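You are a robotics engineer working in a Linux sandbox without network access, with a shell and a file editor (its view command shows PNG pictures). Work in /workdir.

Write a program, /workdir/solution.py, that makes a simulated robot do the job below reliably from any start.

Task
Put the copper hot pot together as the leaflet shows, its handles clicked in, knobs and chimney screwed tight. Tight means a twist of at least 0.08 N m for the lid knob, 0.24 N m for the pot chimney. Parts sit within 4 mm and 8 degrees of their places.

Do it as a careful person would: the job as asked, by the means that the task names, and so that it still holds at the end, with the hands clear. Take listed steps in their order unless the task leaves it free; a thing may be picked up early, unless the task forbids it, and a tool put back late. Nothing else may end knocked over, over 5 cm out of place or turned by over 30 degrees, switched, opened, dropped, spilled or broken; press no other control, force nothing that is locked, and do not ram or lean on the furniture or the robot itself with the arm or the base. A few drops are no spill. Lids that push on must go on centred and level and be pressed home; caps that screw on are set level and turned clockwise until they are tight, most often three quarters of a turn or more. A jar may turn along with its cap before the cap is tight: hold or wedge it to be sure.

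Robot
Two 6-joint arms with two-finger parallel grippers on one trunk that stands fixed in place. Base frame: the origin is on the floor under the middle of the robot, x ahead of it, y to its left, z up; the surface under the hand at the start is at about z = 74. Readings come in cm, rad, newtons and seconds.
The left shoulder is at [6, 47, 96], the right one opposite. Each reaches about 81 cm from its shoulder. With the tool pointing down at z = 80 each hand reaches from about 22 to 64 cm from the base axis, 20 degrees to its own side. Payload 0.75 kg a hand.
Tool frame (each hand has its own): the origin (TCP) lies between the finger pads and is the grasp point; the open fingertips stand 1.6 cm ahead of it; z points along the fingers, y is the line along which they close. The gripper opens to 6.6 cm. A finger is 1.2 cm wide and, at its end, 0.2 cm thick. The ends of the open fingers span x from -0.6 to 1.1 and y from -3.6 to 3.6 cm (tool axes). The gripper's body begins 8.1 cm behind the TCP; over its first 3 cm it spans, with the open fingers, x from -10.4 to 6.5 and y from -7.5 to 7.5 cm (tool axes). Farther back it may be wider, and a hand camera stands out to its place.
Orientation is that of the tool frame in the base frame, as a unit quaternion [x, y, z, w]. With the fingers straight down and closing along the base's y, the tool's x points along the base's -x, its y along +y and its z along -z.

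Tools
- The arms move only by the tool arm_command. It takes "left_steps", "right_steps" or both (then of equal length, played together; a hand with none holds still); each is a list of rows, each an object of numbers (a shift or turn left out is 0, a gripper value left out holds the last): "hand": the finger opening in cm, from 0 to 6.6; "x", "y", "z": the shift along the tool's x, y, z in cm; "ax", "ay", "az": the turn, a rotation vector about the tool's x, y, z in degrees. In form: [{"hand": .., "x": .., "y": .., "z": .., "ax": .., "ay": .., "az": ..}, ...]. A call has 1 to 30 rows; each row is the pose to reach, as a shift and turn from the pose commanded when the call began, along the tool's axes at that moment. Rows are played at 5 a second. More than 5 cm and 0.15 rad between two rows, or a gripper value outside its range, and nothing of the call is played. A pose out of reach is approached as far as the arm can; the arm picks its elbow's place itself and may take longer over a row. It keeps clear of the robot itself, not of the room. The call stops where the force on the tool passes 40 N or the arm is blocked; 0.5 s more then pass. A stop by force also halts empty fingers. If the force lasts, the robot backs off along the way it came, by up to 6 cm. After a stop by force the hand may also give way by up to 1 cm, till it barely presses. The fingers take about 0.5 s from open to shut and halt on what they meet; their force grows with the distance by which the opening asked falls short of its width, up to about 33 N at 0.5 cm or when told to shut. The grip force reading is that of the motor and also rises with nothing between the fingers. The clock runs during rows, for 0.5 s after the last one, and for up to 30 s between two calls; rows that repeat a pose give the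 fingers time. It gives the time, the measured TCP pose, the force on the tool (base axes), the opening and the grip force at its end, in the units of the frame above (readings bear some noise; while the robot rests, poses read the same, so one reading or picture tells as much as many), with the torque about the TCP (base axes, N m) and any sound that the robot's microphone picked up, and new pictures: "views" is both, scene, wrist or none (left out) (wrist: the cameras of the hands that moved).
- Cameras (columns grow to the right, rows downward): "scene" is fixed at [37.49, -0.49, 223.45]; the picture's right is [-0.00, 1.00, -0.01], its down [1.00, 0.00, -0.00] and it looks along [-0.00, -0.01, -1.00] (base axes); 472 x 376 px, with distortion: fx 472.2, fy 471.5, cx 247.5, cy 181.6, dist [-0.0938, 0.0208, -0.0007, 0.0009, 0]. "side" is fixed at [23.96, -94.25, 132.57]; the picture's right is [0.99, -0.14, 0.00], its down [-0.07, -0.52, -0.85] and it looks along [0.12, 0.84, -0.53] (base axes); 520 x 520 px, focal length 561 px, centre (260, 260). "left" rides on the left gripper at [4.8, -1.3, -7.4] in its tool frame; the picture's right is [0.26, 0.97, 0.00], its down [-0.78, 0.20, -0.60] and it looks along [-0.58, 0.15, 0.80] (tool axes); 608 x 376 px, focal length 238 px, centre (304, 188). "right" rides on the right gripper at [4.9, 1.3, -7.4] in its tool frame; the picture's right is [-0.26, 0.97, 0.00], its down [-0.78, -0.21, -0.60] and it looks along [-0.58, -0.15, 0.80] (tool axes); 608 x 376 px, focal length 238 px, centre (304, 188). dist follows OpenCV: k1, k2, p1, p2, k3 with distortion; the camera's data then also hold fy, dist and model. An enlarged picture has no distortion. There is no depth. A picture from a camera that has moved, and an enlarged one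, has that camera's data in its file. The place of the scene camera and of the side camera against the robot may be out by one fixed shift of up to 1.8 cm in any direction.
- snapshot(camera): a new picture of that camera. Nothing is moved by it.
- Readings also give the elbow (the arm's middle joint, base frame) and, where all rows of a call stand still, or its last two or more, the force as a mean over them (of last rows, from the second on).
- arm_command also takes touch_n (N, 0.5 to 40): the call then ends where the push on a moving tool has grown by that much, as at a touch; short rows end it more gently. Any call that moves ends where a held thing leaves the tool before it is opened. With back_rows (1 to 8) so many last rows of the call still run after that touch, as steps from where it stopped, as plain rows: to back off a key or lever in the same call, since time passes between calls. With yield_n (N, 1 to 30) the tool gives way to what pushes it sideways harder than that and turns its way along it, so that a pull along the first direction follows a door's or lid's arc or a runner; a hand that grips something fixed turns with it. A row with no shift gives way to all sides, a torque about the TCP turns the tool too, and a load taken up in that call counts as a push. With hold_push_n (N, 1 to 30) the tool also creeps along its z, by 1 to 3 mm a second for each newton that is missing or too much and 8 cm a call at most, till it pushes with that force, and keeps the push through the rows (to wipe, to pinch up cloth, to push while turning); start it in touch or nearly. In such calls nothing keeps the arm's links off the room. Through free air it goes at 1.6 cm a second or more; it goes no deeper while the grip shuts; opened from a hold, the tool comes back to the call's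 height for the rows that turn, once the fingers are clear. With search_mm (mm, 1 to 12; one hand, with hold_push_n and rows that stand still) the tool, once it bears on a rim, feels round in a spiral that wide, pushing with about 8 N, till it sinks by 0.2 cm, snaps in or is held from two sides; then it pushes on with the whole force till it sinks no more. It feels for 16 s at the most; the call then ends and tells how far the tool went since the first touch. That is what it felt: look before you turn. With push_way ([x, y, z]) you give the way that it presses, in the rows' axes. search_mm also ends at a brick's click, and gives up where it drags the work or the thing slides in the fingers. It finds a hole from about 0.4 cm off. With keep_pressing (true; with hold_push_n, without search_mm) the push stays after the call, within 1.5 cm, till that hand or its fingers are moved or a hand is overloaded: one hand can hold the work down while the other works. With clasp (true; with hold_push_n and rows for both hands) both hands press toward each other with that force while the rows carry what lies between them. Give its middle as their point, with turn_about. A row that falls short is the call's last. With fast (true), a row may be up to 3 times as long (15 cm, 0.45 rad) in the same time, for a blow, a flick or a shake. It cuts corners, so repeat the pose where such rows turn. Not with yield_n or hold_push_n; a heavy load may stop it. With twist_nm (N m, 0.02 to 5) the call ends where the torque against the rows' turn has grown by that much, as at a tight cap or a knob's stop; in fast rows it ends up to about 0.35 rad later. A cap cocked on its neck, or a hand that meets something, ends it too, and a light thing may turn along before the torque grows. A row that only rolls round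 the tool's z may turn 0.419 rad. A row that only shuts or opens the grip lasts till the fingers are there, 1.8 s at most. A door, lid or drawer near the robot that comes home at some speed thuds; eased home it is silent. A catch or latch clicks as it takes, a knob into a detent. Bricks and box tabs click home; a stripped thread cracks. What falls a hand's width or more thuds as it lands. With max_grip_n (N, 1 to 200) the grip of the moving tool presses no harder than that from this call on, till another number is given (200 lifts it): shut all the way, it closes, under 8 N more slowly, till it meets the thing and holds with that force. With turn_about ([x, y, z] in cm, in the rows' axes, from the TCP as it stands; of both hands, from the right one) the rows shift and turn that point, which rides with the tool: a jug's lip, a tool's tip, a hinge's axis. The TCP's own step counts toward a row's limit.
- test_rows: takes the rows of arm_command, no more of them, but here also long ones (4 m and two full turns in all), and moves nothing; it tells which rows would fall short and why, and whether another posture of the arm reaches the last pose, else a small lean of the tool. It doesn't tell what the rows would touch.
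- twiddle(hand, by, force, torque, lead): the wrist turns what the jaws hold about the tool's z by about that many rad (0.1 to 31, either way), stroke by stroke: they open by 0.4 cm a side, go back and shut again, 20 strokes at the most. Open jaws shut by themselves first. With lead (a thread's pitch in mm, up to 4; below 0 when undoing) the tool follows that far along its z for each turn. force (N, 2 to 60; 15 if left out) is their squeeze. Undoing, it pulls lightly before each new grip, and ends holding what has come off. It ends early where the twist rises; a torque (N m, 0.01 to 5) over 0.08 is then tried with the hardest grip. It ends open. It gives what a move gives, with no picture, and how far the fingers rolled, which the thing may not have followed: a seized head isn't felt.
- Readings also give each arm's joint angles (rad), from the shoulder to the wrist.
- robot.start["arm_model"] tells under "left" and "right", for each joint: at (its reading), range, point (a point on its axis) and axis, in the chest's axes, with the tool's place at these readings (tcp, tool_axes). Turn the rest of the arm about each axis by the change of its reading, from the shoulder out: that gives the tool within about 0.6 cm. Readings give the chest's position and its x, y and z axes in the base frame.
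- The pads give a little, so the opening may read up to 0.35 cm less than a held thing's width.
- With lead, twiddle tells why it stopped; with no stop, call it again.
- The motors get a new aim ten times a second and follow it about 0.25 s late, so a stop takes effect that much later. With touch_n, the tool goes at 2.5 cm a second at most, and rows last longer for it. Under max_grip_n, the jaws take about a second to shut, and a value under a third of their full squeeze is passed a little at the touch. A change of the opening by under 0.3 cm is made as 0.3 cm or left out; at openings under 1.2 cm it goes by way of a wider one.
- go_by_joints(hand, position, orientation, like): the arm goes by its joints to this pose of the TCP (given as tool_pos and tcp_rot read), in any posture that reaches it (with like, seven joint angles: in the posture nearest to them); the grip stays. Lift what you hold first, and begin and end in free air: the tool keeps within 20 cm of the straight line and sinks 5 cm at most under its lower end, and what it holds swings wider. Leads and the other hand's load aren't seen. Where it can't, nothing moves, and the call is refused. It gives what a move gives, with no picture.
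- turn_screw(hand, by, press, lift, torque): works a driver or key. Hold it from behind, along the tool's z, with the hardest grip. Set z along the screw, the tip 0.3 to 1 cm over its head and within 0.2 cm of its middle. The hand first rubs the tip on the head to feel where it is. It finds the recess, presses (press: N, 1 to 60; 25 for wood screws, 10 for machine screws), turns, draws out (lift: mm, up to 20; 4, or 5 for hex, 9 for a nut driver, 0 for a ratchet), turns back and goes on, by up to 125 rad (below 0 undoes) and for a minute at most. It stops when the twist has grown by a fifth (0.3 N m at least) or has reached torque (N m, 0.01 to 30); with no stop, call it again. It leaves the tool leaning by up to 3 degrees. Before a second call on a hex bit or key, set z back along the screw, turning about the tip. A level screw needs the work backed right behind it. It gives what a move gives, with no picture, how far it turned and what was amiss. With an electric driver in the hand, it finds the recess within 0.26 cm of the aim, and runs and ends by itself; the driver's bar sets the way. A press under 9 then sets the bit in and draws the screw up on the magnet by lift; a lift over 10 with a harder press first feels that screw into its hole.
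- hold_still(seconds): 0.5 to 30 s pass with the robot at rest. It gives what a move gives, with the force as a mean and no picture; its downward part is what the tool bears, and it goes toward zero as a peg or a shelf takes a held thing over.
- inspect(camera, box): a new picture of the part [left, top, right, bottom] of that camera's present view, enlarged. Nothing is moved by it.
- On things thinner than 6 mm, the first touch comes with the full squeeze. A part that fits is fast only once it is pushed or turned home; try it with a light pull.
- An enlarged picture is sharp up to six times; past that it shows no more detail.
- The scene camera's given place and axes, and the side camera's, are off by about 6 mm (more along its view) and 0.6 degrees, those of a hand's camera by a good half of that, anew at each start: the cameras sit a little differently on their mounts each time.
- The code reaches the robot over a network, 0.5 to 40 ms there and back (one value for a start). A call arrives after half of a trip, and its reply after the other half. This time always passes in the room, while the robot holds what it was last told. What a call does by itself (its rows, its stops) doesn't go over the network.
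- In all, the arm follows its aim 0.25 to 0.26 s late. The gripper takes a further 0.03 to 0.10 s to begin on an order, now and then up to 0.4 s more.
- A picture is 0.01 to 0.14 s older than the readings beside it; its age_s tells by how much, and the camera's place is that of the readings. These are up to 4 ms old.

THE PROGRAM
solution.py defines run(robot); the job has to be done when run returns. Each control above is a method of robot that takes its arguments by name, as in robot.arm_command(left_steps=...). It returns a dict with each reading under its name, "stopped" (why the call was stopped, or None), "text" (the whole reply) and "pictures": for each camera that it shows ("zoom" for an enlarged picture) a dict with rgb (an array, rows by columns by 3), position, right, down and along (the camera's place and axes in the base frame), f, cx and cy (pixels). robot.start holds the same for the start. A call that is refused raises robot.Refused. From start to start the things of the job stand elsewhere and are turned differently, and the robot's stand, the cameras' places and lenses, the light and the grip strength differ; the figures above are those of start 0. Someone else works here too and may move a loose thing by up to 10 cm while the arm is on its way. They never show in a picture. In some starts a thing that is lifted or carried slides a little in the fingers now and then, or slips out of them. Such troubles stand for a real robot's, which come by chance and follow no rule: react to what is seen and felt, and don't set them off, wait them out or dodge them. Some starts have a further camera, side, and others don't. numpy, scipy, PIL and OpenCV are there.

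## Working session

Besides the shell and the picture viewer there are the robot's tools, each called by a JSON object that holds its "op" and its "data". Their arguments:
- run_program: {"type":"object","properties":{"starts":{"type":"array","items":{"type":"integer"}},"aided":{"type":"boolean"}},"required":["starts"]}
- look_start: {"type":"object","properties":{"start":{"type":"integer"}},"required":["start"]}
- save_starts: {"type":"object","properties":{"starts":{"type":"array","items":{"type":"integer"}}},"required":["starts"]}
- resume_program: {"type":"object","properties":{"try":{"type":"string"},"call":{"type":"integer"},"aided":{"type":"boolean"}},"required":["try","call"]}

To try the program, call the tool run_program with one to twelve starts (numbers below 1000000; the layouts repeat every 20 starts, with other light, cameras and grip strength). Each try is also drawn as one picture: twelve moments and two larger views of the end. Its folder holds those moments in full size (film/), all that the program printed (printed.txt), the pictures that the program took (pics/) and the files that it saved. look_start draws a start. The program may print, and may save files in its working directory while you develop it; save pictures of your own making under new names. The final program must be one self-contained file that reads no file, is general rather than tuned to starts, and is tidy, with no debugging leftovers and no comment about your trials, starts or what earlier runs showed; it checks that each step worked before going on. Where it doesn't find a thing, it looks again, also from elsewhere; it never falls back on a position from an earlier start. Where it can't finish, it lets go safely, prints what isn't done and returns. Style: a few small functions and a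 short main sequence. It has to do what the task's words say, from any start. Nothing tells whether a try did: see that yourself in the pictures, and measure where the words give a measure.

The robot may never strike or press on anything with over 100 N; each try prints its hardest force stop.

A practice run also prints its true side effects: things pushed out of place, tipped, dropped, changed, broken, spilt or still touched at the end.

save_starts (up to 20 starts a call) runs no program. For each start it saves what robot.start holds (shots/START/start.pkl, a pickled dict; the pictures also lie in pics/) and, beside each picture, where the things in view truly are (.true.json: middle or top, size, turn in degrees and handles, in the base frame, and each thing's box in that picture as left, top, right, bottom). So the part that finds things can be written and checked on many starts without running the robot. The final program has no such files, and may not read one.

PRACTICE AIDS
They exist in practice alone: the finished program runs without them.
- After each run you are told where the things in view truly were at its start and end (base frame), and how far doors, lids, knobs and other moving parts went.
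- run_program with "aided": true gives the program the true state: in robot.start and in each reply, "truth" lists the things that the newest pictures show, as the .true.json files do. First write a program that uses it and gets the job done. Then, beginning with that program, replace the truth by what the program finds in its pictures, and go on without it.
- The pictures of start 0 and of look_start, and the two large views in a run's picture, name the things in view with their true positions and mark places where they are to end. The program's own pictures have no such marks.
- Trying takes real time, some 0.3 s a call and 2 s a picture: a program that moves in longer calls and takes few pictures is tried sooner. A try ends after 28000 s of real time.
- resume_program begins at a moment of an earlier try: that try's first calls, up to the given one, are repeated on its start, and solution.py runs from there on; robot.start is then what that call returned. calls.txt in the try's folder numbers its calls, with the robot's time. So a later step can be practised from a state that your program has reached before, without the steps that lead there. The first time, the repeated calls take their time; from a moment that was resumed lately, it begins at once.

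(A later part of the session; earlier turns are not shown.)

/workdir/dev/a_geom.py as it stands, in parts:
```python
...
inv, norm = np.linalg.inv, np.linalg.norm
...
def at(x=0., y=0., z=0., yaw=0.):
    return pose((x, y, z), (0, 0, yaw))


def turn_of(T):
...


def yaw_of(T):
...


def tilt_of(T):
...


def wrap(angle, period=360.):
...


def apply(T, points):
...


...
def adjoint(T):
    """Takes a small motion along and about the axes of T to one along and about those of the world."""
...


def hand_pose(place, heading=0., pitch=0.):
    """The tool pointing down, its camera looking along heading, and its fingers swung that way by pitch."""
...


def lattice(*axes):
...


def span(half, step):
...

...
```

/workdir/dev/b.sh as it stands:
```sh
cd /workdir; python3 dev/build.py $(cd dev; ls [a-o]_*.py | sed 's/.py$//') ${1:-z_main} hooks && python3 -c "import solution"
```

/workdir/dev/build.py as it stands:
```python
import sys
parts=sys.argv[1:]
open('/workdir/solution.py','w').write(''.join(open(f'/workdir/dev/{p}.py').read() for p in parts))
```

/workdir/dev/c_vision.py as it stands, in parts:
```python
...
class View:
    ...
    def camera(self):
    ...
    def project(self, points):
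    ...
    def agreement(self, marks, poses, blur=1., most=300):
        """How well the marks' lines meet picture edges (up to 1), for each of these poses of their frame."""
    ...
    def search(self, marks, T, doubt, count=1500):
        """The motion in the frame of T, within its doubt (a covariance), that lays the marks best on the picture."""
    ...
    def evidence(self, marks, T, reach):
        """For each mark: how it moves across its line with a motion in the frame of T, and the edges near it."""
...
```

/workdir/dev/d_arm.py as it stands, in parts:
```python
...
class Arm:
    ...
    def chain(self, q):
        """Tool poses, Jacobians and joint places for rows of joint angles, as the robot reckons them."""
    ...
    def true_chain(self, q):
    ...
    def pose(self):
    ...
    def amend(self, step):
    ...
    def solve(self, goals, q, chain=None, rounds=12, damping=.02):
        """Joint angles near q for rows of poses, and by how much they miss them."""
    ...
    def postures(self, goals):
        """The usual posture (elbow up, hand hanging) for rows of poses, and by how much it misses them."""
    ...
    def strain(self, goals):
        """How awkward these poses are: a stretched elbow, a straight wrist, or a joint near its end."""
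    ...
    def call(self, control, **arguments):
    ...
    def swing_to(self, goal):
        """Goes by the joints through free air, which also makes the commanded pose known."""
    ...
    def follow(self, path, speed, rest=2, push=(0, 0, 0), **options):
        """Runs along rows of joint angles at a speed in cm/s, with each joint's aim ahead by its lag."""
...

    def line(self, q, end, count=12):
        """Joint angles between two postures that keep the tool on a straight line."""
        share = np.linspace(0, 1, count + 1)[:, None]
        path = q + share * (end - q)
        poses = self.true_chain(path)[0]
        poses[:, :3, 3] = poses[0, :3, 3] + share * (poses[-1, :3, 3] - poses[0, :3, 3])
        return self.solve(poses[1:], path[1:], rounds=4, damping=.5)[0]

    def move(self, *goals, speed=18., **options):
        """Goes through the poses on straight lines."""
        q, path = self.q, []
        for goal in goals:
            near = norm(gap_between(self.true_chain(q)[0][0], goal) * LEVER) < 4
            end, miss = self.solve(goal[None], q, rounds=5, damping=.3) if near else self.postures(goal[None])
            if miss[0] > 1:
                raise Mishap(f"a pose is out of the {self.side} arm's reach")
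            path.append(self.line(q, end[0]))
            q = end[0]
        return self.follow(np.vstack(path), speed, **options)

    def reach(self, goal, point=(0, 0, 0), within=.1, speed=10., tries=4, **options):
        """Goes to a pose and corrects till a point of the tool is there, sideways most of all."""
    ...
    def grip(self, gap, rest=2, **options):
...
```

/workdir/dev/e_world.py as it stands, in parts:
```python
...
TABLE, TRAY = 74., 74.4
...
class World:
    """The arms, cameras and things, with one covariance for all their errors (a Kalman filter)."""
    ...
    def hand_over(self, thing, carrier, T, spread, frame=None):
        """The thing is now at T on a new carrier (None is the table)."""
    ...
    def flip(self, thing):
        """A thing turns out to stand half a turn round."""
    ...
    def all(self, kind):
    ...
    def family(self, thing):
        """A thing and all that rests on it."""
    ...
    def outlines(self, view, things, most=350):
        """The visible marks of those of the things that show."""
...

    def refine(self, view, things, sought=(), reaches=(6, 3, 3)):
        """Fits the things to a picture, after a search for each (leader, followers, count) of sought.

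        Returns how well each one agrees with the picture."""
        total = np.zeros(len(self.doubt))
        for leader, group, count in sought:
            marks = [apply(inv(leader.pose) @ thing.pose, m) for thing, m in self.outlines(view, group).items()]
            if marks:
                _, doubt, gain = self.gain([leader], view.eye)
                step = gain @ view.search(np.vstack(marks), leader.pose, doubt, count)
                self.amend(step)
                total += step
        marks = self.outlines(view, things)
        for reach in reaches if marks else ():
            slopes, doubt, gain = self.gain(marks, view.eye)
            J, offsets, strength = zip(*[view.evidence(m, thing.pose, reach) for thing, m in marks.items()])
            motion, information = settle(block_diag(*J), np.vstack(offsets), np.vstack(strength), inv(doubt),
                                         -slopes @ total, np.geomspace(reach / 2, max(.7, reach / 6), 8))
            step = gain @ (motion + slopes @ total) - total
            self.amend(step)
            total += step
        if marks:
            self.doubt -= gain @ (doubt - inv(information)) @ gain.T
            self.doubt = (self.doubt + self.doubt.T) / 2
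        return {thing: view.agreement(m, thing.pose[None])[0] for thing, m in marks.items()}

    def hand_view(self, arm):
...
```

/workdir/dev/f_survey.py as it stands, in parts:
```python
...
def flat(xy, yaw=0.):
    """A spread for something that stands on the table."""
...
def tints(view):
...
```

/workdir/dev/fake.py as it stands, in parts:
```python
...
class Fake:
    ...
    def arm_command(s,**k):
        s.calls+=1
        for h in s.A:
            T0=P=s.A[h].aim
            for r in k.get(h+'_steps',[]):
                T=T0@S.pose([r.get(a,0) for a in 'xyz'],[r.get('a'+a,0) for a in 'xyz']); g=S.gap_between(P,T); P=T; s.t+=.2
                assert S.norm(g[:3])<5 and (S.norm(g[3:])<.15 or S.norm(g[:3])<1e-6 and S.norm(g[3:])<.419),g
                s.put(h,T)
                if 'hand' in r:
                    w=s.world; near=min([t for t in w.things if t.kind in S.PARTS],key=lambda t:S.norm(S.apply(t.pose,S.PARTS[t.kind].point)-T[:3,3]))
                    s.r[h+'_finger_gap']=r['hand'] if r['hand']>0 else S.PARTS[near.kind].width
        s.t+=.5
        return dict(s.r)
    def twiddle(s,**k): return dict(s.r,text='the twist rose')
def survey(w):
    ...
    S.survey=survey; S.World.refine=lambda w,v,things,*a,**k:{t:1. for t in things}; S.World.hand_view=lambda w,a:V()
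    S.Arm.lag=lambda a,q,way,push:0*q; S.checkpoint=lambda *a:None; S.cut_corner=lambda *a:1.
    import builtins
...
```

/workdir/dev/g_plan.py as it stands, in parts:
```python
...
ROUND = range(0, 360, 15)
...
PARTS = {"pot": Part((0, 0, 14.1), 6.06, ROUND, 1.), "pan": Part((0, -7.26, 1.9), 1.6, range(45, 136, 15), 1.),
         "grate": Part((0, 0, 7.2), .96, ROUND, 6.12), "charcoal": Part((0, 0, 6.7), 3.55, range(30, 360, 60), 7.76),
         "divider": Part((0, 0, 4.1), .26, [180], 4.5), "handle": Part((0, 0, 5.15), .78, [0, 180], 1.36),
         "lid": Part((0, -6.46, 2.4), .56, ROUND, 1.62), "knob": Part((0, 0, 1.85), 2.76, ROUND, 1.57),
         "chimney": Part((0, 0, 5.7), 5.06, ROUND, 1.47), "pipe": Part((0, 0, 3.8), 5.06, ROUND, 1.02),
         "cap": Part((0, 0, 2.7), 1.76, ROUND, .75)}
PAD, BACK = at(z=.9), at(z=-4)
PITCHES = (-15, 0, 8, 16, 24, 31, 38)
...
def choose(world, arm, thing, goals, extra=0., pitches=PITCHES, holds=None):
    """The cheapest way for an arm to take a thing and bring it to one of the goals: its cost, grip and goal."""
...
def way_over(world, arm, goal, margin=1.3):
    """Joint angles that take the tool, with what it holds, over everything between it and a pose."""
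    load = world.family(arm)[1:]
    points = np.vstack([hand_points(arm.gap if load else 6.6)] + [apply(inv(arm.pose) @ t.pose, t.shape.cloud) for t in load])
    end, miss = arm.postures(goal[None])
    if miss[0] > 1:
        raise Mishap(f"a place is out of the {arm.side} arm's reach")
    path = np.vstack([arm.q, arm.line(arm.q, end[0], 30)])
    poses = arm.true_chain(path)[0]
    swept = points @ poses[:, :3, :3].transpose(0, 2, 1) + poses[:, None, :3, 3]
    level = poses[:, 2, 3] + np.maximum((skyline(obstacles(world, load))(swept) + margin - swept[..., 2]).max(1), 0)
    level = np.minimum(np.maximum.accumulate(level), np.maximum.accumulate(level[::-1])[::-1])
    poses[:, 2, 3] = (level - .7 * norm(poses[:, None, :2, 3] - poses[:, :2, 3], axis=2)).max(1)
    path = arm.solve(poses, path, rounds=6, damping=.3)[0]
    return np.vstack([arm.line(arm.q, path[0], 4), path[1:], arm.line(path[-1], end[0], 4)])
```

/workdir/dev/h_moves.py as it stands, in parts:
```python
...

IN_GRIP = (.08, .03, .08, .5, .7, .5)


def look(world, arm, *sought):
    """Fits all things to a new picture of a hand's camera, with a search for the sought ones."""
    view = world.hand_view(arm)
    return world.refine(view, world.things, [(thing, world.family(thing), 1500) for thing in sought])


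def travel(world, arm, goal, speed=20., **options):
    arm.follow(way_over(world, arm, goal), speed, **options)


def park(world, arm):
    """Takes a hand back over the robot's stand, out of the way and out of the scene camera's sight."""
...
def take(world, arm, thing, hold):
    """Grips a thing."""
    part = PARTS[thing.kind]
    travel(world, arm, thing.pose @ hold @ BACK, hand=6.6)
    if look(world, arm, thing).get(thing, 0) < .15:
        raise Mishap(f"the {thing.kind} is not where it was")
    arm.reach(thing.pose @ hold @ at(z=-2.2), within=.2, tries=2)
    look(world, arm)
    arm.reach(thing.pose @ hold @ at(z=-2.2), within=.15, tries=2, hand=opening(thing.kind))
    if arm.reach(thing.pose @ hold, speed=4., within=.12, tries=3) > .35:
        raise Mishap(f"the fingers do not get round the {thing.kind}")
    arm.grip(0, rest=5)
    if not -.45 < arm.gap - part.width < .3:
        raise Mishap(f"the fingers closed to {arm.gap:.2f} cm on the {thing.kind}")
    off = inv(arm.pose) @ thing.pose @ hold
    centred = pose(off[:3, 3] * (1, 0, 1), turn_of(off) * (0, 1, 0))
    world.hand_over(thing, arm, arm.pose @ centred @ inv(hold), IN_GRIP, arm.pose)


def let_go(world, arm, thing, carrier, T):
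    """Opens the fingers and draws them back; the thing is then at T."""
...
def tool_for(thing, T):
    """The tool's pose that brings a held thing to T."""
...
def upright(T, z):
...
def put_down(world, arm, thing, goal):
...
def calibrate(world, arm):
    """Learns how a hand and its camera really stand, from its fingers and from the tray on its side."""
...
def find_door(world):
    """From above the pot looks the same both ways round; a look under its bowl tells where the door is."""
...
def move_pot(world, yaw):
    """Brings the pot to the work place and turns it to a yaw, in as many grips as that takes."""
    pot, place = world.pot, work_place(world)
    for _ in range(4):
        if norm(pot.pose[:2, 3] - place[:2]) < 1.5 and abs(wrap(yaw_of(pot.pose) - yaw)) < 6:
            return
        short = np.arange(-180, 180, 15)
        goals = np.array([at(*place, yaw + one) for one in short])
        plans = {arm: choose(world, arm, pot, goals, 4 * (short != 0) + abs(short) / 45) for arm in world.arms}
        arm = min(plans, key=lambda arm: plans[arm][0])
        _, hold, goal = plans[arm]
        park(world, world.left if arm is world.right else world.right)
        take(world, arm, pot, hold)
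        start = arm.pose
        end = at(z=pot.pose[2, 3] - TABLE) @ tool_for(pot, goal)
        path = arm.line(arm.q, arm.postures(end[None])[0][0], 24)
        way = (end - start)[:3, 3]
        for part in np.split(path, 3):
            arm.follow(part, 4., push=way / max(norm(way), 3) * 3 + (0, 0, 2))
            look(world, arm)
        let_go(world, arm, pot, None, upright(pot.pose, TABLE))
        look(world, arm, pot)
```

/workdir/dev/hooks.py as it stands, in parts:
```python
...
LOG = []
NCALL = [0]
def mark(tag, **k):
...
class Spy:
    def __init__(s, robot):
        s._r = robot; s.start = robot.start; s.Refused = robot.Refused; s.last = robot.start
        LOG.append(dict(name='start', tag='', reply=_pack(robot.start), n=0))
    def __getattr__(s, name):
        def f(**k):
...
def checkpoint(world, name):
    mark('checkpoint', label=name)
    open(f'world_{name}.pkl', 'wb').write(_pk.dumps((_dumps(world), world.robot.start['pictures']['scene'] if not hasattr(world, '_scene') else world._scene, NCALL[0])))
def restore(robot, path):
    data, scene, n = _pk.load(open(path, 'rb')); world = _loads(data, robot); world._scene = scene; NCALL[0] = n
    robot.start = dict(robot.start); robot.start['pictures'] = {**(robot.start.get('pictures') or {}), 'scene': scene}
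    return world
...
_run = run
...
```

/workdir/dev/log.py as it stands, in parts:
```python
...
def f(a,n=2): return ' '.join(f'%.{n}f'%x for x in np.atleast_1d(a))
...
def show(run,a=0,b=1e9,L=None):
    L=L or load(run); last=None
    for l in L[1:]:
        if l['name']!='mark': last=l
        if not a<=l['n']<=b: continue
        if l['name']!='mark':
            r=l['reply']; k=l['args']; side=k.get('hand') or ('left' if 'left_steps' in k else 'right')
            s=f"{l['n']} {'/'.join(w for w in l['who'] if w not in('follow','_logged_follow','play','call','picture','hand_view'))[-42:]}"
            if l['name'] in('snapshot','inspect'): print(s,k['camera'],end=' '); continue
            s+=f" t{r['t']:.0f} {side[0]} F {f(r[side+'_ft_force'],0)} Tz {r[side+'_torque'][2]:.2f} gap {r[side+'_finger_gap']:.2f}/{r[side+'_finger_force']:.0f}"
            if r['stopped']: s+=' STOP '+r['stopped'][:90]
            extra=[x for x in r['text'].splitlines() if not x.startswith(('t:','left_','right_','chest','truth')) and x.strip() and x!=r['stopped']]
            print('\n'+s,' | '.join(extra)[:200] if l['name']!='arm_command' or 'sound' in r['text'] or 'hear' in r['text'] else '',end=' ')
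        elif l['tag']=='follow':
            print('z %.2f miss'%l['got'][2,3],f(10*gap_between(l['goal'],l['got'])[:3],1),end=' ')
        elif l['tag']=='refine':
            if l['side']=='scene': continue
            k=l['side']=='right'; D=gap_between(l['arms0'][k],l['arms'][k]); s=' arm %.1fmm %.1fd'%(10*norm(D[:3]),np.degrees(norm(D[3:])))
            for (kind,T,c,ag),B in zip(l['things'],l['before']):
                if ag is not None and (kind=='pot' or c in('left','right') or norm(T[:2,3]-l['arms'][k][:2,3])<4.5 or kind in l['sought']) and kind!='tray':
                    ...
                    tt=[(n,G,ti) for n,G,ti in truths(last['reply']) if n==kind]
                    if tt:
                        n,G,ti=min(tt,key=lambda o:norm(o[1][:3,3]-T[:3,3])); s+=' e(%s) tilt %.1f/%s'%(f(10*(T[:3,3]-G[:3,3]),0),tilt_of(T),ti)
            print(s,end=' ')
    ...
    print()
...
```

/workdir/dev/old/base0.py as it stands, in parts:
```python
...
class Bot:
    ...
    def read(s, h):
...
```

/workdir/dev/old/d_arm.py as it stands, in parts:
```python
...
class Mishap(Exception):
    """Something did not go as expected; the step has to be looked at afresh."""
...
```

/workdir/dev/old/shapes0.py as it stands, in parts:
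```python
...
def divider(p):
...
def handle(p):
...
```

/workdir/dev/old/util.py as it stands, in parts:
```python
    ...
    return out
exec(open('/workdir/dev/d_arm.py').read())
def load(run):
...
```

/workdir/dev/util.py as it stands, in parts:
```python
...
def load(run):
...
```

```bash
cd /workdir
python3 - <<'E'
s=open('/workdir/dev/d_arm.py').read()
a=s.index("    def line(self"); b=s.index("    def move(self")
s=s[:a]+'''    def line(self, q, end, count=12, level=True):
        """Joint angles between two postures that keep the tool on a straight line, and what it holds level."""
        share = np.linspace(0, 1, count + 1)[:, None]
        path = q + share * (end - q)
        poses = self.true_chain(path)[0]
        poses[:, :3, 3] = poses[0, :3, 3] + share * (poses[-1, :3, 3] - poses[0, :3, 3])
        if level:
            yaw = np.unwrap([yaw_of(T) for T in poses @ inv(poses[0])], period=360)[-1]
            turns = pose(turn=share * (0, 0, yaw)) @ pose(turn=share * turn_of(at(yaw=-yaw) @ poses[-1] @ inv(poses[0])))
            poses[:, :3, :3] = (turns @ poses[0])[:, :3, :3]
        return self.solve(poses[1:], path[1:], rounds=8, damping=.5)[0]

'''+s[b:]
open('/workdir/dev/d_arm.py','w').write(s)

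s=open('/workdir/dev/g_plan.py').read()
s=s.replace("arm.line(arm.q, end[0], 30)","arm.line(arm.q, end[0], 30, bool(load))")
open('/workdir/dev/g_plan.py','w').write(s)

s=open('/workdir/dev/e_world.py').read()
a=s.index("    def refine(self"); 
s=s[:a]+'''    def marks_of(self, view, leader, group):
        """The visible marks of a group of things, in the frame of one of them."""
        marks = [apply(inv(leader.pose) @ thing.pose, m) for thing, m in self.outlines(view, group).items()]
        return np.vstack(marks + [np.zeros((0, 2, 3))])

    def reconsider(self, view, thing, spread, frame=None):
        """Widens the doubt about a thing where the picture shows it farther off than was thought possible."""
        marks, T = self.marks_of(view, thing, self.family(thing)), thing.pose
        root = adjoint(inv(T) @ (T if frame is None else frame)) @ np.diag(spread)
        doubt = self.gain([thing], view.eye)[1]
        motions = np.array([view.search(marks, T, doubt, 500), view.search(marks, T, doubt + root @ root.T, 3000)])
        near, far = view.agreement(marks, T @ pose(motions[:, :3], motions[:, 3:]))
        if far > max(near + .08, .25):
            self.blur(thing, spread, frame)
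            self.amend(self.gain([thing], view.eye)[2] @ motions[1])
            mark('moved', kind=thing.kind, near=near, far=far, motion=motions[1])

    def scan_yaw(self, view, thing, half):
        """Finds how a nearly round thing is turned, from those of its lines that move when it turns."""
        for half, step, blur in ((half, 1., 2.), (3, .25, 1.)):
            marks = self.marks_of(view, thing, self.family(thing))
            pull = abs(view.evidence(marks, thing.pose, 2)[0][:, 5])
            tries = pose(turn=span(half, step)[:, None] * (0, 0, 1))
            score = view.agreement(marks[pull > .25 * np.percentile(pull, 97)], thing.pose @ tries, blur)
            thing.local = thing.local @ tries[score.argmax()]
            mark('yaw', score=score.max(), by=yaw_of(tries[score.argmax()]), second=np.sort(score[abs(np.arange(len(score)) - score.argmax()) > 5])[-1])

'''+s[a:]
s=s.replace('''            marks = [apply(inv(leader.pose) @ thing.pose, m) for thing, m in self.outlines(view, group).items()]
            if marks:
                _, doubt, gain = self.gain([leader], view.eye)
                step = gain @ view.search(np.vstack(marks), leader.pose, doubt, count)
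                self.amend(step)
                total += step
''','''            _, doubt, gain = self.gain([leader], view.eye)
            step = gain @ view.search(self.marks_of(view, leader, group), leader.pose, doubt, count)
            self.amend(step)
            total += step
''')
open('/workdir/dev/e_world.py','w').write(s)

s=open('/workdir/dev/h_moves.py').read()
a=s.index("def look("); b=s.index("def travel(")
s=s[:a]+'''def look(world, arm, *sought):
    """Fits all things to a new picture of a hand's camera; the sought ones may have been pushed, or have slid in the grip."""
    view = world.hand_view(arm)
    for thing in sought:
        world.reconsider(view, thing, *((SLIDE, arm.pose @ PAD) if thing.carrier is arm else (flat(.8, 4),)))
    return world.refine(view, world.things, [(thing, world.family(thing), 1000) for thing in sought])


'''+s[b:]
s=s.replace("IN_GRIP = (.08, .03, .08, .5, .7, .5)","IN_GRIP, SLIDE = (.08, .03, .08, .5, .7, .5), (.35, .02, .35, .5, 6, .5)")
s=s.replace("IN_GRIP, arm.pose)","IN_GRIP, arm.pose @ PAD)")
a=s.index("        start = arm.pose")
s=s[:a]+'''        slide_pot(world, arm, goal)


def slide_pot(world, arm, goal):
    """Slides the gripped pot to a pose. It is too heavy to lift, and it lags behind the fingers as they turn."""
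    pot = world.pot
    for _ in range(3):
        start, level = pot.pose, arm.pose[2, 3]
        end = goal @ inv(start) @ arm.pose
        if arm.strain(end[None])[0] > 25:
            break
        way = (end - arm.pose)[:3, 3]
        arm.follow(arm.line(arm.q, arm.postures(end[None])[0][0], 24), 5., push=3 * way / max(norm(way), 3) + (0, 0, 2))
        world.hand_over(pot, arm, upright(pot.pose, TABLE), (.2, .2, .1, .7, .7, 2))
        view = world.hand_view(arm)
        world.scan_yaw(view, pot, 45)
        world.refine(view, world.family(pot), [(pot, world.family(pot), 1500)])
        if norm(pot.pose[:2, 3] - goal[:2, 3]) < .8 and abs(yaw_of(inv(goal) @ pot.pose)) < 4:
            break
    let_go(world, arm, pot, None, upright(pot.pose, TABLE))
    look(world, arm, pot)
'''
s=s.replace("start, level = pot.pose, arm.pose[2, 3]\n        end = goal @ inv(start) @ arm.pose","end = goal @ inv(upright(pot.pose, TABLE)) @ arm.pose")
open('/workdir/dev/h_moves.py','w').write(s)
E
cat > dev/i_steps.py <<'E'


# ---------------------------------------------------------------- putting parts in

# Where a part is tried next when it has met a rim, in steps of a millimetre.
PECKS = .1 * np.array([(0, 0), (0, 0), (0, .7), (0, -.7), (.8, 0), (-.8, 0), (0, 1.4), (0, -1.4), (1.2, 1.2), (-1.2, -1.2), (1.2, -1.2), (-1.2, 1.2)])
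DOOR_TO_LEFT = 186


def cut_corner(world, arm, divider):
    """Looks at a divider's face: above 0 if its cut corner is on the side where it is thought to be."""
    tries = [divider.pose @ hand_pose((0, -4 * side, 11), 90 * side) for side in (1, -1)]
    travel(world, arm, min(tries, key=lambda T: arm.strain(T[None])[0]), hand=6.6)
    view = world.hand_view(arm)
    world.reconsider(view, divider, flat(.8, 4))
    world.refine(view, world.things, [(divider, [divider], 1000)])
    side = np.sign(apply(inv(divider.pose), view.camera[:3, 3])[1])
    spots = lattice([.9, 1.2, 1.5, 1.8], [.4 * side], [.2, .4, .6])
    uv = view.project(apply(divider.pose, np.r_[spots, spots * (-1, 1, 1)])).astype(np.float32)
    free, held = cv2.remap(tints(view).sum(0), uv[None], None, cv2.INTER_LINEAR).reshape(2, -1).mean(1)
    mark('cut', score=free - held)
    return free - held


def lower_in(world, arm, thing, base, seat):
    """Brings a held part over its seat and lowers it; where it meets a rim, it is lifted and tried again."""
    depth, foot = PARTS[thing.kind].depth, lambda: thing.local[:3, 3]
    goal = lambda z, shift=(0, 0): tool_for(thing, base.pose @ seat @ at(*shift, z))
    height = lambda: (inv(base.pose @ seat) @ thing.pose)[2, 3]
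    clear = (.3, 0) if thing.kind == "divider" else (0, 0)
    travel(world, arm, goal(depth + (3.5 if thing.kind == "divider" else 1.5), clear))
    look(world, arm, world.pot, thing)
    arm.reach(goal(depth + .8, clear), foot(), .15, 6., 2)
    look(world, arm, thing)
    for shift in PECKS:
        arm.reach(goal(depth + .3, shift), foot(), .06, 4., 3)
        look(world, arm)
        if norm((inv(base.pose @ seat) @ thing.pose)[:2, 3] - shift) > .07:
            arm.reach(goal(depth + .3, shift), foot(), .06, 4., 2)
        arm.move(goal(max(depth - .7, -.1), shift), speed=2.)
        mark('peck', height=height(), depth=depth, off=(inv(base.pose @ seat) @ thing.pose)[:2, 3])
        if height() < depth - .35:
            break
    else:
        raise Mishap(f"the {thing.kind} does not go in")
    arm.move(goal(-.2), speed=4.)
    look(world, arm, thing)
    mark('down', height=height(), off=(inv(base.pose @ seat) @ thing.pose)[:2, 3])
    return height()


def slide_in(world, arm, pan, pot, seat):
    """Slides the ash pan in at the door, nose down so that its handle clears the tray's rim."""
    nose = at(0, 8)
    goal = lambda back, rise, dip: tool_for(pan, pot.pose @ seat @ at(0, -back, rise) @ nose @ pose(turn=(-dip, 0, 0)) @ inv(nose))
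    travel(world, arm, goal(17.5, 1.5, 2))
    look(world, arm, pot, pan)
    for back, rise, dip in ((13.5, .9, 3), (11.2, .3, 4)):
        arm.reach(goal(back, rise, dip), apply(pan.local, (0, 8, 0)), .12, 5., 3)
        look(world, arm, pan)
    for back, rise, dip in ((8, .2, 3.5), (4, .15, 2.5), (1.2, .15, 2), (0, .1, .8)):
        arm.move(goal(back, rise, dip), speed=3.)
        look(world, arm, pan)
        mark('slid', off=(inv(pot.pose @ seat) @ pan.pose)[:3, 3])
    arm.move(goal(-.5, -.1, 0), speed=2.)
    look(world, arm, pan)
    mark('slid', off=(inv(pot.pose @ seat) @ pan.pose)[:3, 3])


def press_home(world, arm, handle, pot, seat):
    for force in (6, 12, 18, 24):
        reply = arm.move(tool_for(handle, pot.pose @ seat @ at(z=-.1)), speed=2., rest=4, push=(0, 0, -force))
        look(world, arm, handle)
        mark('press', force=force, off=(inv(pot.pose @ seat) @ handle.pose)[:3, 3])
        if "click" in reply["text"]:
            break


def screw(world, arm, thing):
    torque, force = {"knob": (.13, 15), "chimney": (.35, 25)}[thing.kind]
    for _ in range(2):
        reply = arm.call("twiddle", hand=arm.side, by=9., force=force, torque=torque, lead=1.5)
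        arm.aim, arm.aim_q = arm.chain(arm.q)[0][0], arm.q
        look(world, arm)
        break


def free_seats(world, kind):
    """The seats for a kind of part that are still empty, each as (what it is on, where)."""
    pot = world.pot
    seats = {"pan": [(pot, at(0, -3.59, .4))], "grate": [(pot, at(z=8.38))], "charcoal": [(pot, at(z=8.81))],
             "divider": [(pot, at(yaw=yaw) @ at(6.55, 0, 5.95)) for yaw in (45, 135, 225, 315)],
             "handle": [(pot, at(x, 0, 9.6, 90)) for x in (11.43, -11.43)],
             "lid": [(pot, at(z=11.48, yaw=yaw)) for yaw in (0, 180)],
             "knob": [(lid, at(0, -6.46, 1.5)) for lid in world.all("lid")], "chimney": [(pot, at(z=13.03))],
             "pipe": [(world.all("chimney")[0], at(z=6.33))], "cap": [(world.all("pipe")[0], at(z=4.23))]}[kind]
    taken = [apply(thing.pose, PARTS[kind].point) for thing in world.all(kind) if thing.placed]
    return [(base, seat) for base, seat in seats if all(norm(apply(base.pose @ seat, PARTS[kind].point) - p) > 3 for p in taken)]


def best_seat(world, arm, thing):
    """The cost, grip and seat that suit an arm best."""
    kind, plans = thing.kind, []
    turns = {"pan": [0], "divider": [0], "lid": [0], "handle": [0, 180]}.get(kind, ROUND)
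    for base, seat in free_seats(world, kind):
        goals = np.array([base.pose @ seat @ at(yaw=turn) for turn in turns])
        cost, hold, goal = choose(world, arm, thing, goals, pitches=[0] if kind in ("knob", "chimney") else PITCHES)
        plans.append((cost, hold, base, inv(base.pose) @ goal))
    return min(plans, key=lambda plan: plan[0])


def install(world, kind):
    thing = min((t for t in world.all(kind) if not t.placed), key=lambda t: t.pose[0, 3])
    arm, other = sorted(world.arms, key=lambda arm: norm(thing.pose[:2, 3] - arm.shoulder[:2]))
    if kind == "divider" and cut_corner(world, arm, thing) < 0:
        world.flip(thing)
    cost, hold, base, seat = best_seat(world, arm, thing)
    mark('plan', kind=kind, cost=cost)
    if kind == "pan" and cost > 20:
        _, hold, goal = choose(world, arm, thing, at(*thing.pose[:3, 3], yaw_of(world.pot.pose))[None])
        take(world, arm, thing, hold)
        arm.move(at(z=4.5) @ arm.pose, speed=8.)
        arm.move(tool_for(thing, goal @ at(z=4.5)))
        look(world, arm, thing)
        put_down(world, arm, thing, goal)
        cost, hold, base, seat = best_seat(world, arm, thing)
    elif cost > 3 and kind in ("divider", "handle", "lid", "knob"):
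        out = apply(base.pose @ seat, PARTS[kind].point)[:2] - world.pot.pose[:2, 3]
        home = arm.shoulder[:2] - world.pot.pose[:2, 3]
        turn = wrap(np.degrees(np.arctan2(home[1], home[0]) - np.arctan2(out[1], out[0])))
        move_pot(world, yaw_of(world.pot.pose) + turn - (45 * np.sign(turn) if kind == "divider" else 0))
        cost, hold, base, seat = best_seat(world, arm, thing)
        mark('plan', kind=kind, cost=cost)
    park(world, other)
    take(world, arm, thing, hold)
    (slide_in if kind == "pan" else lower_in)(world, arm, thing, base, seat)
    if kind == "handle":
        press_home(world, arm, thing, base, seat)
    if kind in ("knob", "chimney"):
        world.hand_over(thing, base, thing.pose, (.05, .05, .3, 1, 1, 1))
        screw(world, arm, thing)
    let_go(world, arm, thing, base, base.pose @ seat)
    look(world, arm, thing)
    mark('placed', kind=kind, off=(inv(base.pose @ seat) @ thing.pose)[:3, 3], turn=turn_of(inv(base.pose @ seat) @ thing.pose))
    thing.placed = True


ORDER = ["pan", "grate", "charcoal"] + ["divider"] * 4 + ["handle"] * 2 + ["lid"] * 2 + ["knob"] * 2 + ["chimney", "pipe", "cap"]


def prepare(robot):
    world = World(robot)
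    for arm in world.arms:
        side = np.sign(arm.shoulder[1])
        arm.swing_to(hand_pose((11, 27 * side, 105), -90 * side))
    survey(world)
    for thing in world.things:
        world.blur(thing, flat(.08, .7))
    for arm in world.arms:
        calibrate(world, arm)
    find_door(world)
    move_pot(world, DOOR_TO_LEFT)
    return world
E
cat > dev/z_main.py <<'E'


def run(robot):
    world = resumed(robot) or prepare(robot)
    for k, kind in enumerate(ORDER):
        if k >= sum(t.placed for t in world.things):
            checkpoint(world, k)
            install(world, kind)
    for arm in world.arms:
        park(world, arm)
E
python3 - <<'E'
s=open('/workdir/dev/hooks.py').read()
s=s.replace("def restore(robot, path):","""def resumed(robot):
    import glob
    if robot.start['t'] < 1: return None
    for path in sorted(glob.glob('/workdir/runs/*/world_*.pkl'))[::-1]:
        key = _pk.load(open(path, 'rb'))[3:]
        if key and abs(key[0] - robot.start['t']) < .6 and np.allclose(key[1], [robot.start['left_tool_pos'], robot.start['right_tool_pos']], atol=.1):
            return restore(robot, path)
    raise RuntimeError('no checkpoint')
def restore(robot, path):""")
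s=s.replace("world._scene, NCALL[0])))","world._scene, NCALL[0], *world.robot.key)))")
s=s.replace("data, scene, n = _pk.load(open(path, 'rb'))","data, scene, n = _pk.load(open(path, 'rb'))[:3]")
s=s.replace("s.last = r\n","s.last = r\n            if 't' in r and 'left_tool_pos' in r: s.key = r['t'], [r['left_tool_pos'], r['right_tool_pos']]\n")
s=s.replace("s.last = robot.start\n","s.last = r = robot.start; s.key = r['t'], [r['left_tool_pos'], r['right_tool_pos']]\n")
s=s.replace("    mark('checkpoint', label=name)\n","    world.robot.hold_still(seconds=.5); mark('checkpoint', label=name)\n")
open('/workdir/dev/hooks.py','w').write(s)
s=open('/workdir/dev/fake.py').read()
s=s.replace("S.cut_corner=lambda *a:1.","S.cut_corner=lambda *a:1.; S.World.reconsider=S.World.scan_yaw=lambda *a:None")
s=s.replace("return dict(s.r,text='the twist rose')","return dict(s.r,text='the twist rose')")
open('/workdir/dev/fake.py','w').write(s)
s=open('/workdir/dev/log.py').read()
s=s.replace("s+=' e(%s) tilt %.1f/%s'%(f(10*(T[:3,3]-G[:3,3]),0),tilt_of(T),ti)","s+=' e(%s) tilt %.1f/%s'%(f(10*(T[:3,3]-G[:3,3]),0),tilt_of(T),ti)+(' yaw %.0f'%wrap(yaw_of(T)-yaw_of(G),180 if kind=='handle' else 360) if kind in('pot','pan','divider','handle','lid') else '')")
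open('/workdir/dev/log.py','w').write(s)
E
bash dev/b.sh; (python3 dev/fake.py 0 1 2 3 4 5 > /tmp/a.txt 2>&1 & python3 dev/fake.py 8 10 11 13 16 19 > /tmp/b.txt 2>&1; wait); cut -c1-400 /tmp/a.txt /tmp/b.txt | head -40
```

```text
0 r:pot/8 l:pan/31 r:gra/0 r:cha/0 r:div/0 r:div/0 r:div/0 r:pot/0 Traceback (most recent call last):
  File "/workdir/dev/fake.py", line 54, in <module>
    f=Fake(n); t0=time.time(); print(n,end=' '); S.LOG.clear(); S._run(S.Spy(f)); print('t %.0f calls %d cpu %.0f'%(f.t,f.calls,time.time()-t0),flush=True)
                                                                ~~~~~~^^^^^^^^^^
  File "/workdir/solution.py", line 1244, in run
    install(world, kind)
    ~~~~~~~^^^^^^^^^^^^^
  File "/workdir/solution.py", line 1204, in install
    move_pot(world, yaw_of(world.pot.pose) + turn - (45 * np.sign(turn) if kind == "divider" else 0))
    ~~~~~~~~^^^^^^^^^^^^^^^^^^^^^^^^^^^^^^^^^^^^^^^^^^^^^^^^^^^^^^^^^^^^^^^^^^^^^^^^^^^^^^^^^^^^^^^^^
  File "/workdir/solution.py", line 1053, in move_pot
    take(world, arm, pot, hold)
    ~~~~^^^^^^^^^^^^^^^^^^^^^^^
  File "/workdir/dev/fake.py", line 51, in take
    print(f'{a.side[0]}:{t.kind[:3]}/%.0f'%(180-S.tilt_of(hold)),end=' '); return _take(w,a,t,hold,*r,**k)
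                                                                                  ~~~~~^^^^^^^^^^^^^^^^^^^
  File "/workdir/solution.py", line 967, in take
    raise Mishap(f"the fingers closed to {arm.gap:.2f} cm on the {thing.kind}")
solution.Mishap: the fingers closed to 3.55 cm on the pot
8 l:pot/16 l:pan/31 r:gra/8 r:cha/15 r:div/0 r:div/0 r:div/0 r:pot/8 Traceback (most recent call last):
  File "/workdir/dev/fake.py", line 54, in <module>
    f=Fake(n); t0=time.time(); print(n,end=' '); S.LOG.clear(); S._run(S.Spy(f)); print('t %.0f calls %d cpu %.0f'%(f.t,f.calls,time.time()-t0),flush=True)
                                                                ~~~~~~^^^^^^^^^^
  File "/workdir/solution.py", line 1244, in run
    install(world, kind)
    ~~~~~~~^^^^^^^^^^^^^
  File "/workdir/solution.py", line 1204, in install
    move_pot(world, yaw_of(world.pot.pose) + turn - (45 * np.sign(turn) if kind == "divider" else 0))
    ~~~~~~~~^^^^^^^^^^^^^^^^^^^^^^^^^^^^^^^^^^^^^^^^^^^^^^^^^^^^^^^^^^^^^^^^^^^^^^^^^^^^^^^^^^^^^^^^^
  File "/workdir/solution.py", line 1053, in move_pot
    take(world, arm, pot, hold)
    ~~~~^^^^^^^^^^^^^^^^^^^^^^^
  File "/workdir/dev/fake.py", line 51, in take
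    print(f'{a.side[0]}:{t.kind[:3]}/%.0f'%(180-S.tilt_of(hold)),end=' '); return _take(w,a,t,hold,*r,**k)
                                                                                  ~~~~~^^^^^^^^^^^^^^^^^^^
  File "/workdir/solution.py", line 967, in take
    raise Mishap(f"the fingers closed to {arm.gap:.2f} cm on the {thing.kind}")
solution.Mishap: the fingers closed to 3.55 cm on the pot
```

```bash
cd /workdir; python3 - <<'E'
s=open('/workdir/dev/fake.py').read()
s=s.replace("w=s.world; near=min([t for t in w.things if t.kind in S.PARTS],key=lambda t:S.norm(S.apply(t.pose,S.PARTS[t.kind].point)-T[:3,3]))","near=getattr(s,'taken',None)")
s=s.replace("end=' '); return _take","end=' '); w.robot._r.taken=t; return _take")
s=s.replace("print(n,end=' '); S.LOG.clear(); S._run(S.Spy(f)); print(","print(n,end=' '); S.LOG.clear()\n        try: S._run(S.Spy(f))\n        except S.Mishap as e: print('MISHAP',e)\n        print(")
open('/workdir/dev/fake.py','w').write(s)
E
bash dev/b.sh; (python3 dev/fake.py 0 1 2 3 4 5 > /tmp/a.txt 2>&1 & python3 dev/fake.py 8 10 11 13 16 19 > /tmp/b.txt 2>&1; wait); cut -c1-400 /tmp/a.txt /tmp/b.txt | head -40
```

```text
0 r:pot/8 l:pan/31 r:gra/0 r:cha/0 r:div/0 r:div/0 r:div/0 r:pot/0 r:div/0 l:han/8 r:pot/0 l:han/0 l:lid/24 l:lid/24 r:pot/0 l:kno/0 r:pot/0 l:kno/0 r:chi/0 r:pip/0 r:cap/8 t 534 calls 302 cpu 11
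1 r:pot/16 l:pan/31 r:gra/8 r:cha/15 r:div/0 r:div/0 r:div/0 r:pot/0 r:div/0 l:han/8 r:pot/0 l:han/0 l:lid/24 l:lid/24 r:pot/0 l:kno/0 r:pot/0 l:kno/0 r:chi/0 r:pip/8 r:cap/15 t 556 calls 305 cpu 13
2 r:pot/8 l:pan/31 r:gra/0 r:cha/0 r:div/0 r:div/0 r:div/0 r:pot/0 r:div/0 l:han/16 r:pot/0 l:han/0 l:lid/31 r:pot/0 l:lid/16 l:kno/0 r:pot/0 l:kno/0 r:chi/0 r:pip/0 r:cap/0 t 543 calls 303 cpu 15
3 r:pot/31 l:pan/31 r:gra/8 r:cha/15 r:div/0 r:div/0 r:div/0 r:pot/0 r:div/0 l:han/8 r:pot/0 l:han/0 l:lid/24 l:lid/24 r:pot/0 l:kno/0 r:pot/0 l:kno/0 r:chi/0 r:pip/8 r:cap/16 t 548 calls 305 cpu 16
4 r:pot/16 l:pan/0 l:pan/38 r:gra/8 r:cha/0 r:div/0 r:div/0 r:div/0 r:pot/0 r:div/0 l:han/8 r:pot/0 l:han/0 l:lid/16 l:lid/16 r:pot/0 l:kno/0 r:pot/0 l:kno/0 r:chi/0 r:pip/8 r:cap/8 t 564 calls 317 cpu 16
5 l:pot/24 l:pan/31 r:gra/8 r:cha/15 r:div/0 r:div/0 r:div/0 r:pot/0 r:div/0 l:han/0 r:pot/0 l:han/0 l:lid/16 l:lid/16 r:pot/0 l:kno/0 r:pot/0 l:kno/0 r:chi/0 r:pip/8 r:cap/15 t 541 calls 304 cpu 17
8 l:pot/16 l:pan/31 r:gra/8 r:cha/15 r:div/0 r:div/0 r:div/0 r:pot/8 r:div/0 l:han/8 r:pot/8 l:han/0 l:lid/16 l:lid/16 r:pot/8 l:kno/0 r:pot/0 l:kno/0 r:chi/0 r:pip/16 r:cap/16 t 526 calls 301 cpu 12
10 l:pot/38 l:pan/31 r:gra/8 r:cha/15 r:div/0 r:div/0 r:div/0 r:pot/8 r:div/0 l:han/8 r:pot/8 l:han/0 l:lid/24 l:lid/24 r:pot/8 l:kno/0 r:pot/0 l:kno/0 r:chi/0 r:pip/16 r:cap/16 t 535 calls 301 cpu 14
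11 r:pot/16 l:pan/31 r:gra/0 r:cha/0 r:div/0 r:div/0 r:div/0 r:pot/0 r:div/0 l:han/16 r:pot/0 l:han/0 l:lid/31 r:pot/0 l:lid/16 l:kno/0 r:pot/0 l:kno/0 r:chi/0 r:pip/8 r:cap/8 t 537 calls 302 cpu 15
13 l:pot/24 l:pan/31 r:gra/8 r:cha/15 r:div/0 r:div/0 r:div/0 r:pot/8 r:div/0 l:han/0 r:pot/8 l:han/0 l:lid/8 l:lid/8 r:pot/8 l:kno/0 r:pot/0 l:kno/0 r:chi/0 r:pip/16 r:cap/16 t 528 calls 301 cpu 15
16 r:pot/38 l:pan/0 l:pan/31 r:gra/16 r:cha/15 r:div/0 r:div/0 r:div/0 r:pot/15 r:div/0 l:han/16 r:pot/15 l:han/8 l:lid/24 r:pot/15 l:lid/16 l:kno/0 r:pot/0 l:kno/0 r:chi/0 r:pip/16 r:cap/16 t 575 calls 318 cpu 17
19 l:pot/16 l:pan/31 r:gra/16 r:cha/15 r:div/0 r:div/0 r:div/0 r:pot/15 r:div/0 l:han/8 r:pot/15 l:han/0 l:lid/16 l:lid/16 r:pot/15 l:kno/0 r:pot/0 l:kno/0 r:chi/0 r:pip/16 r:cap/16 t 541 calls 304 cpu 16
```

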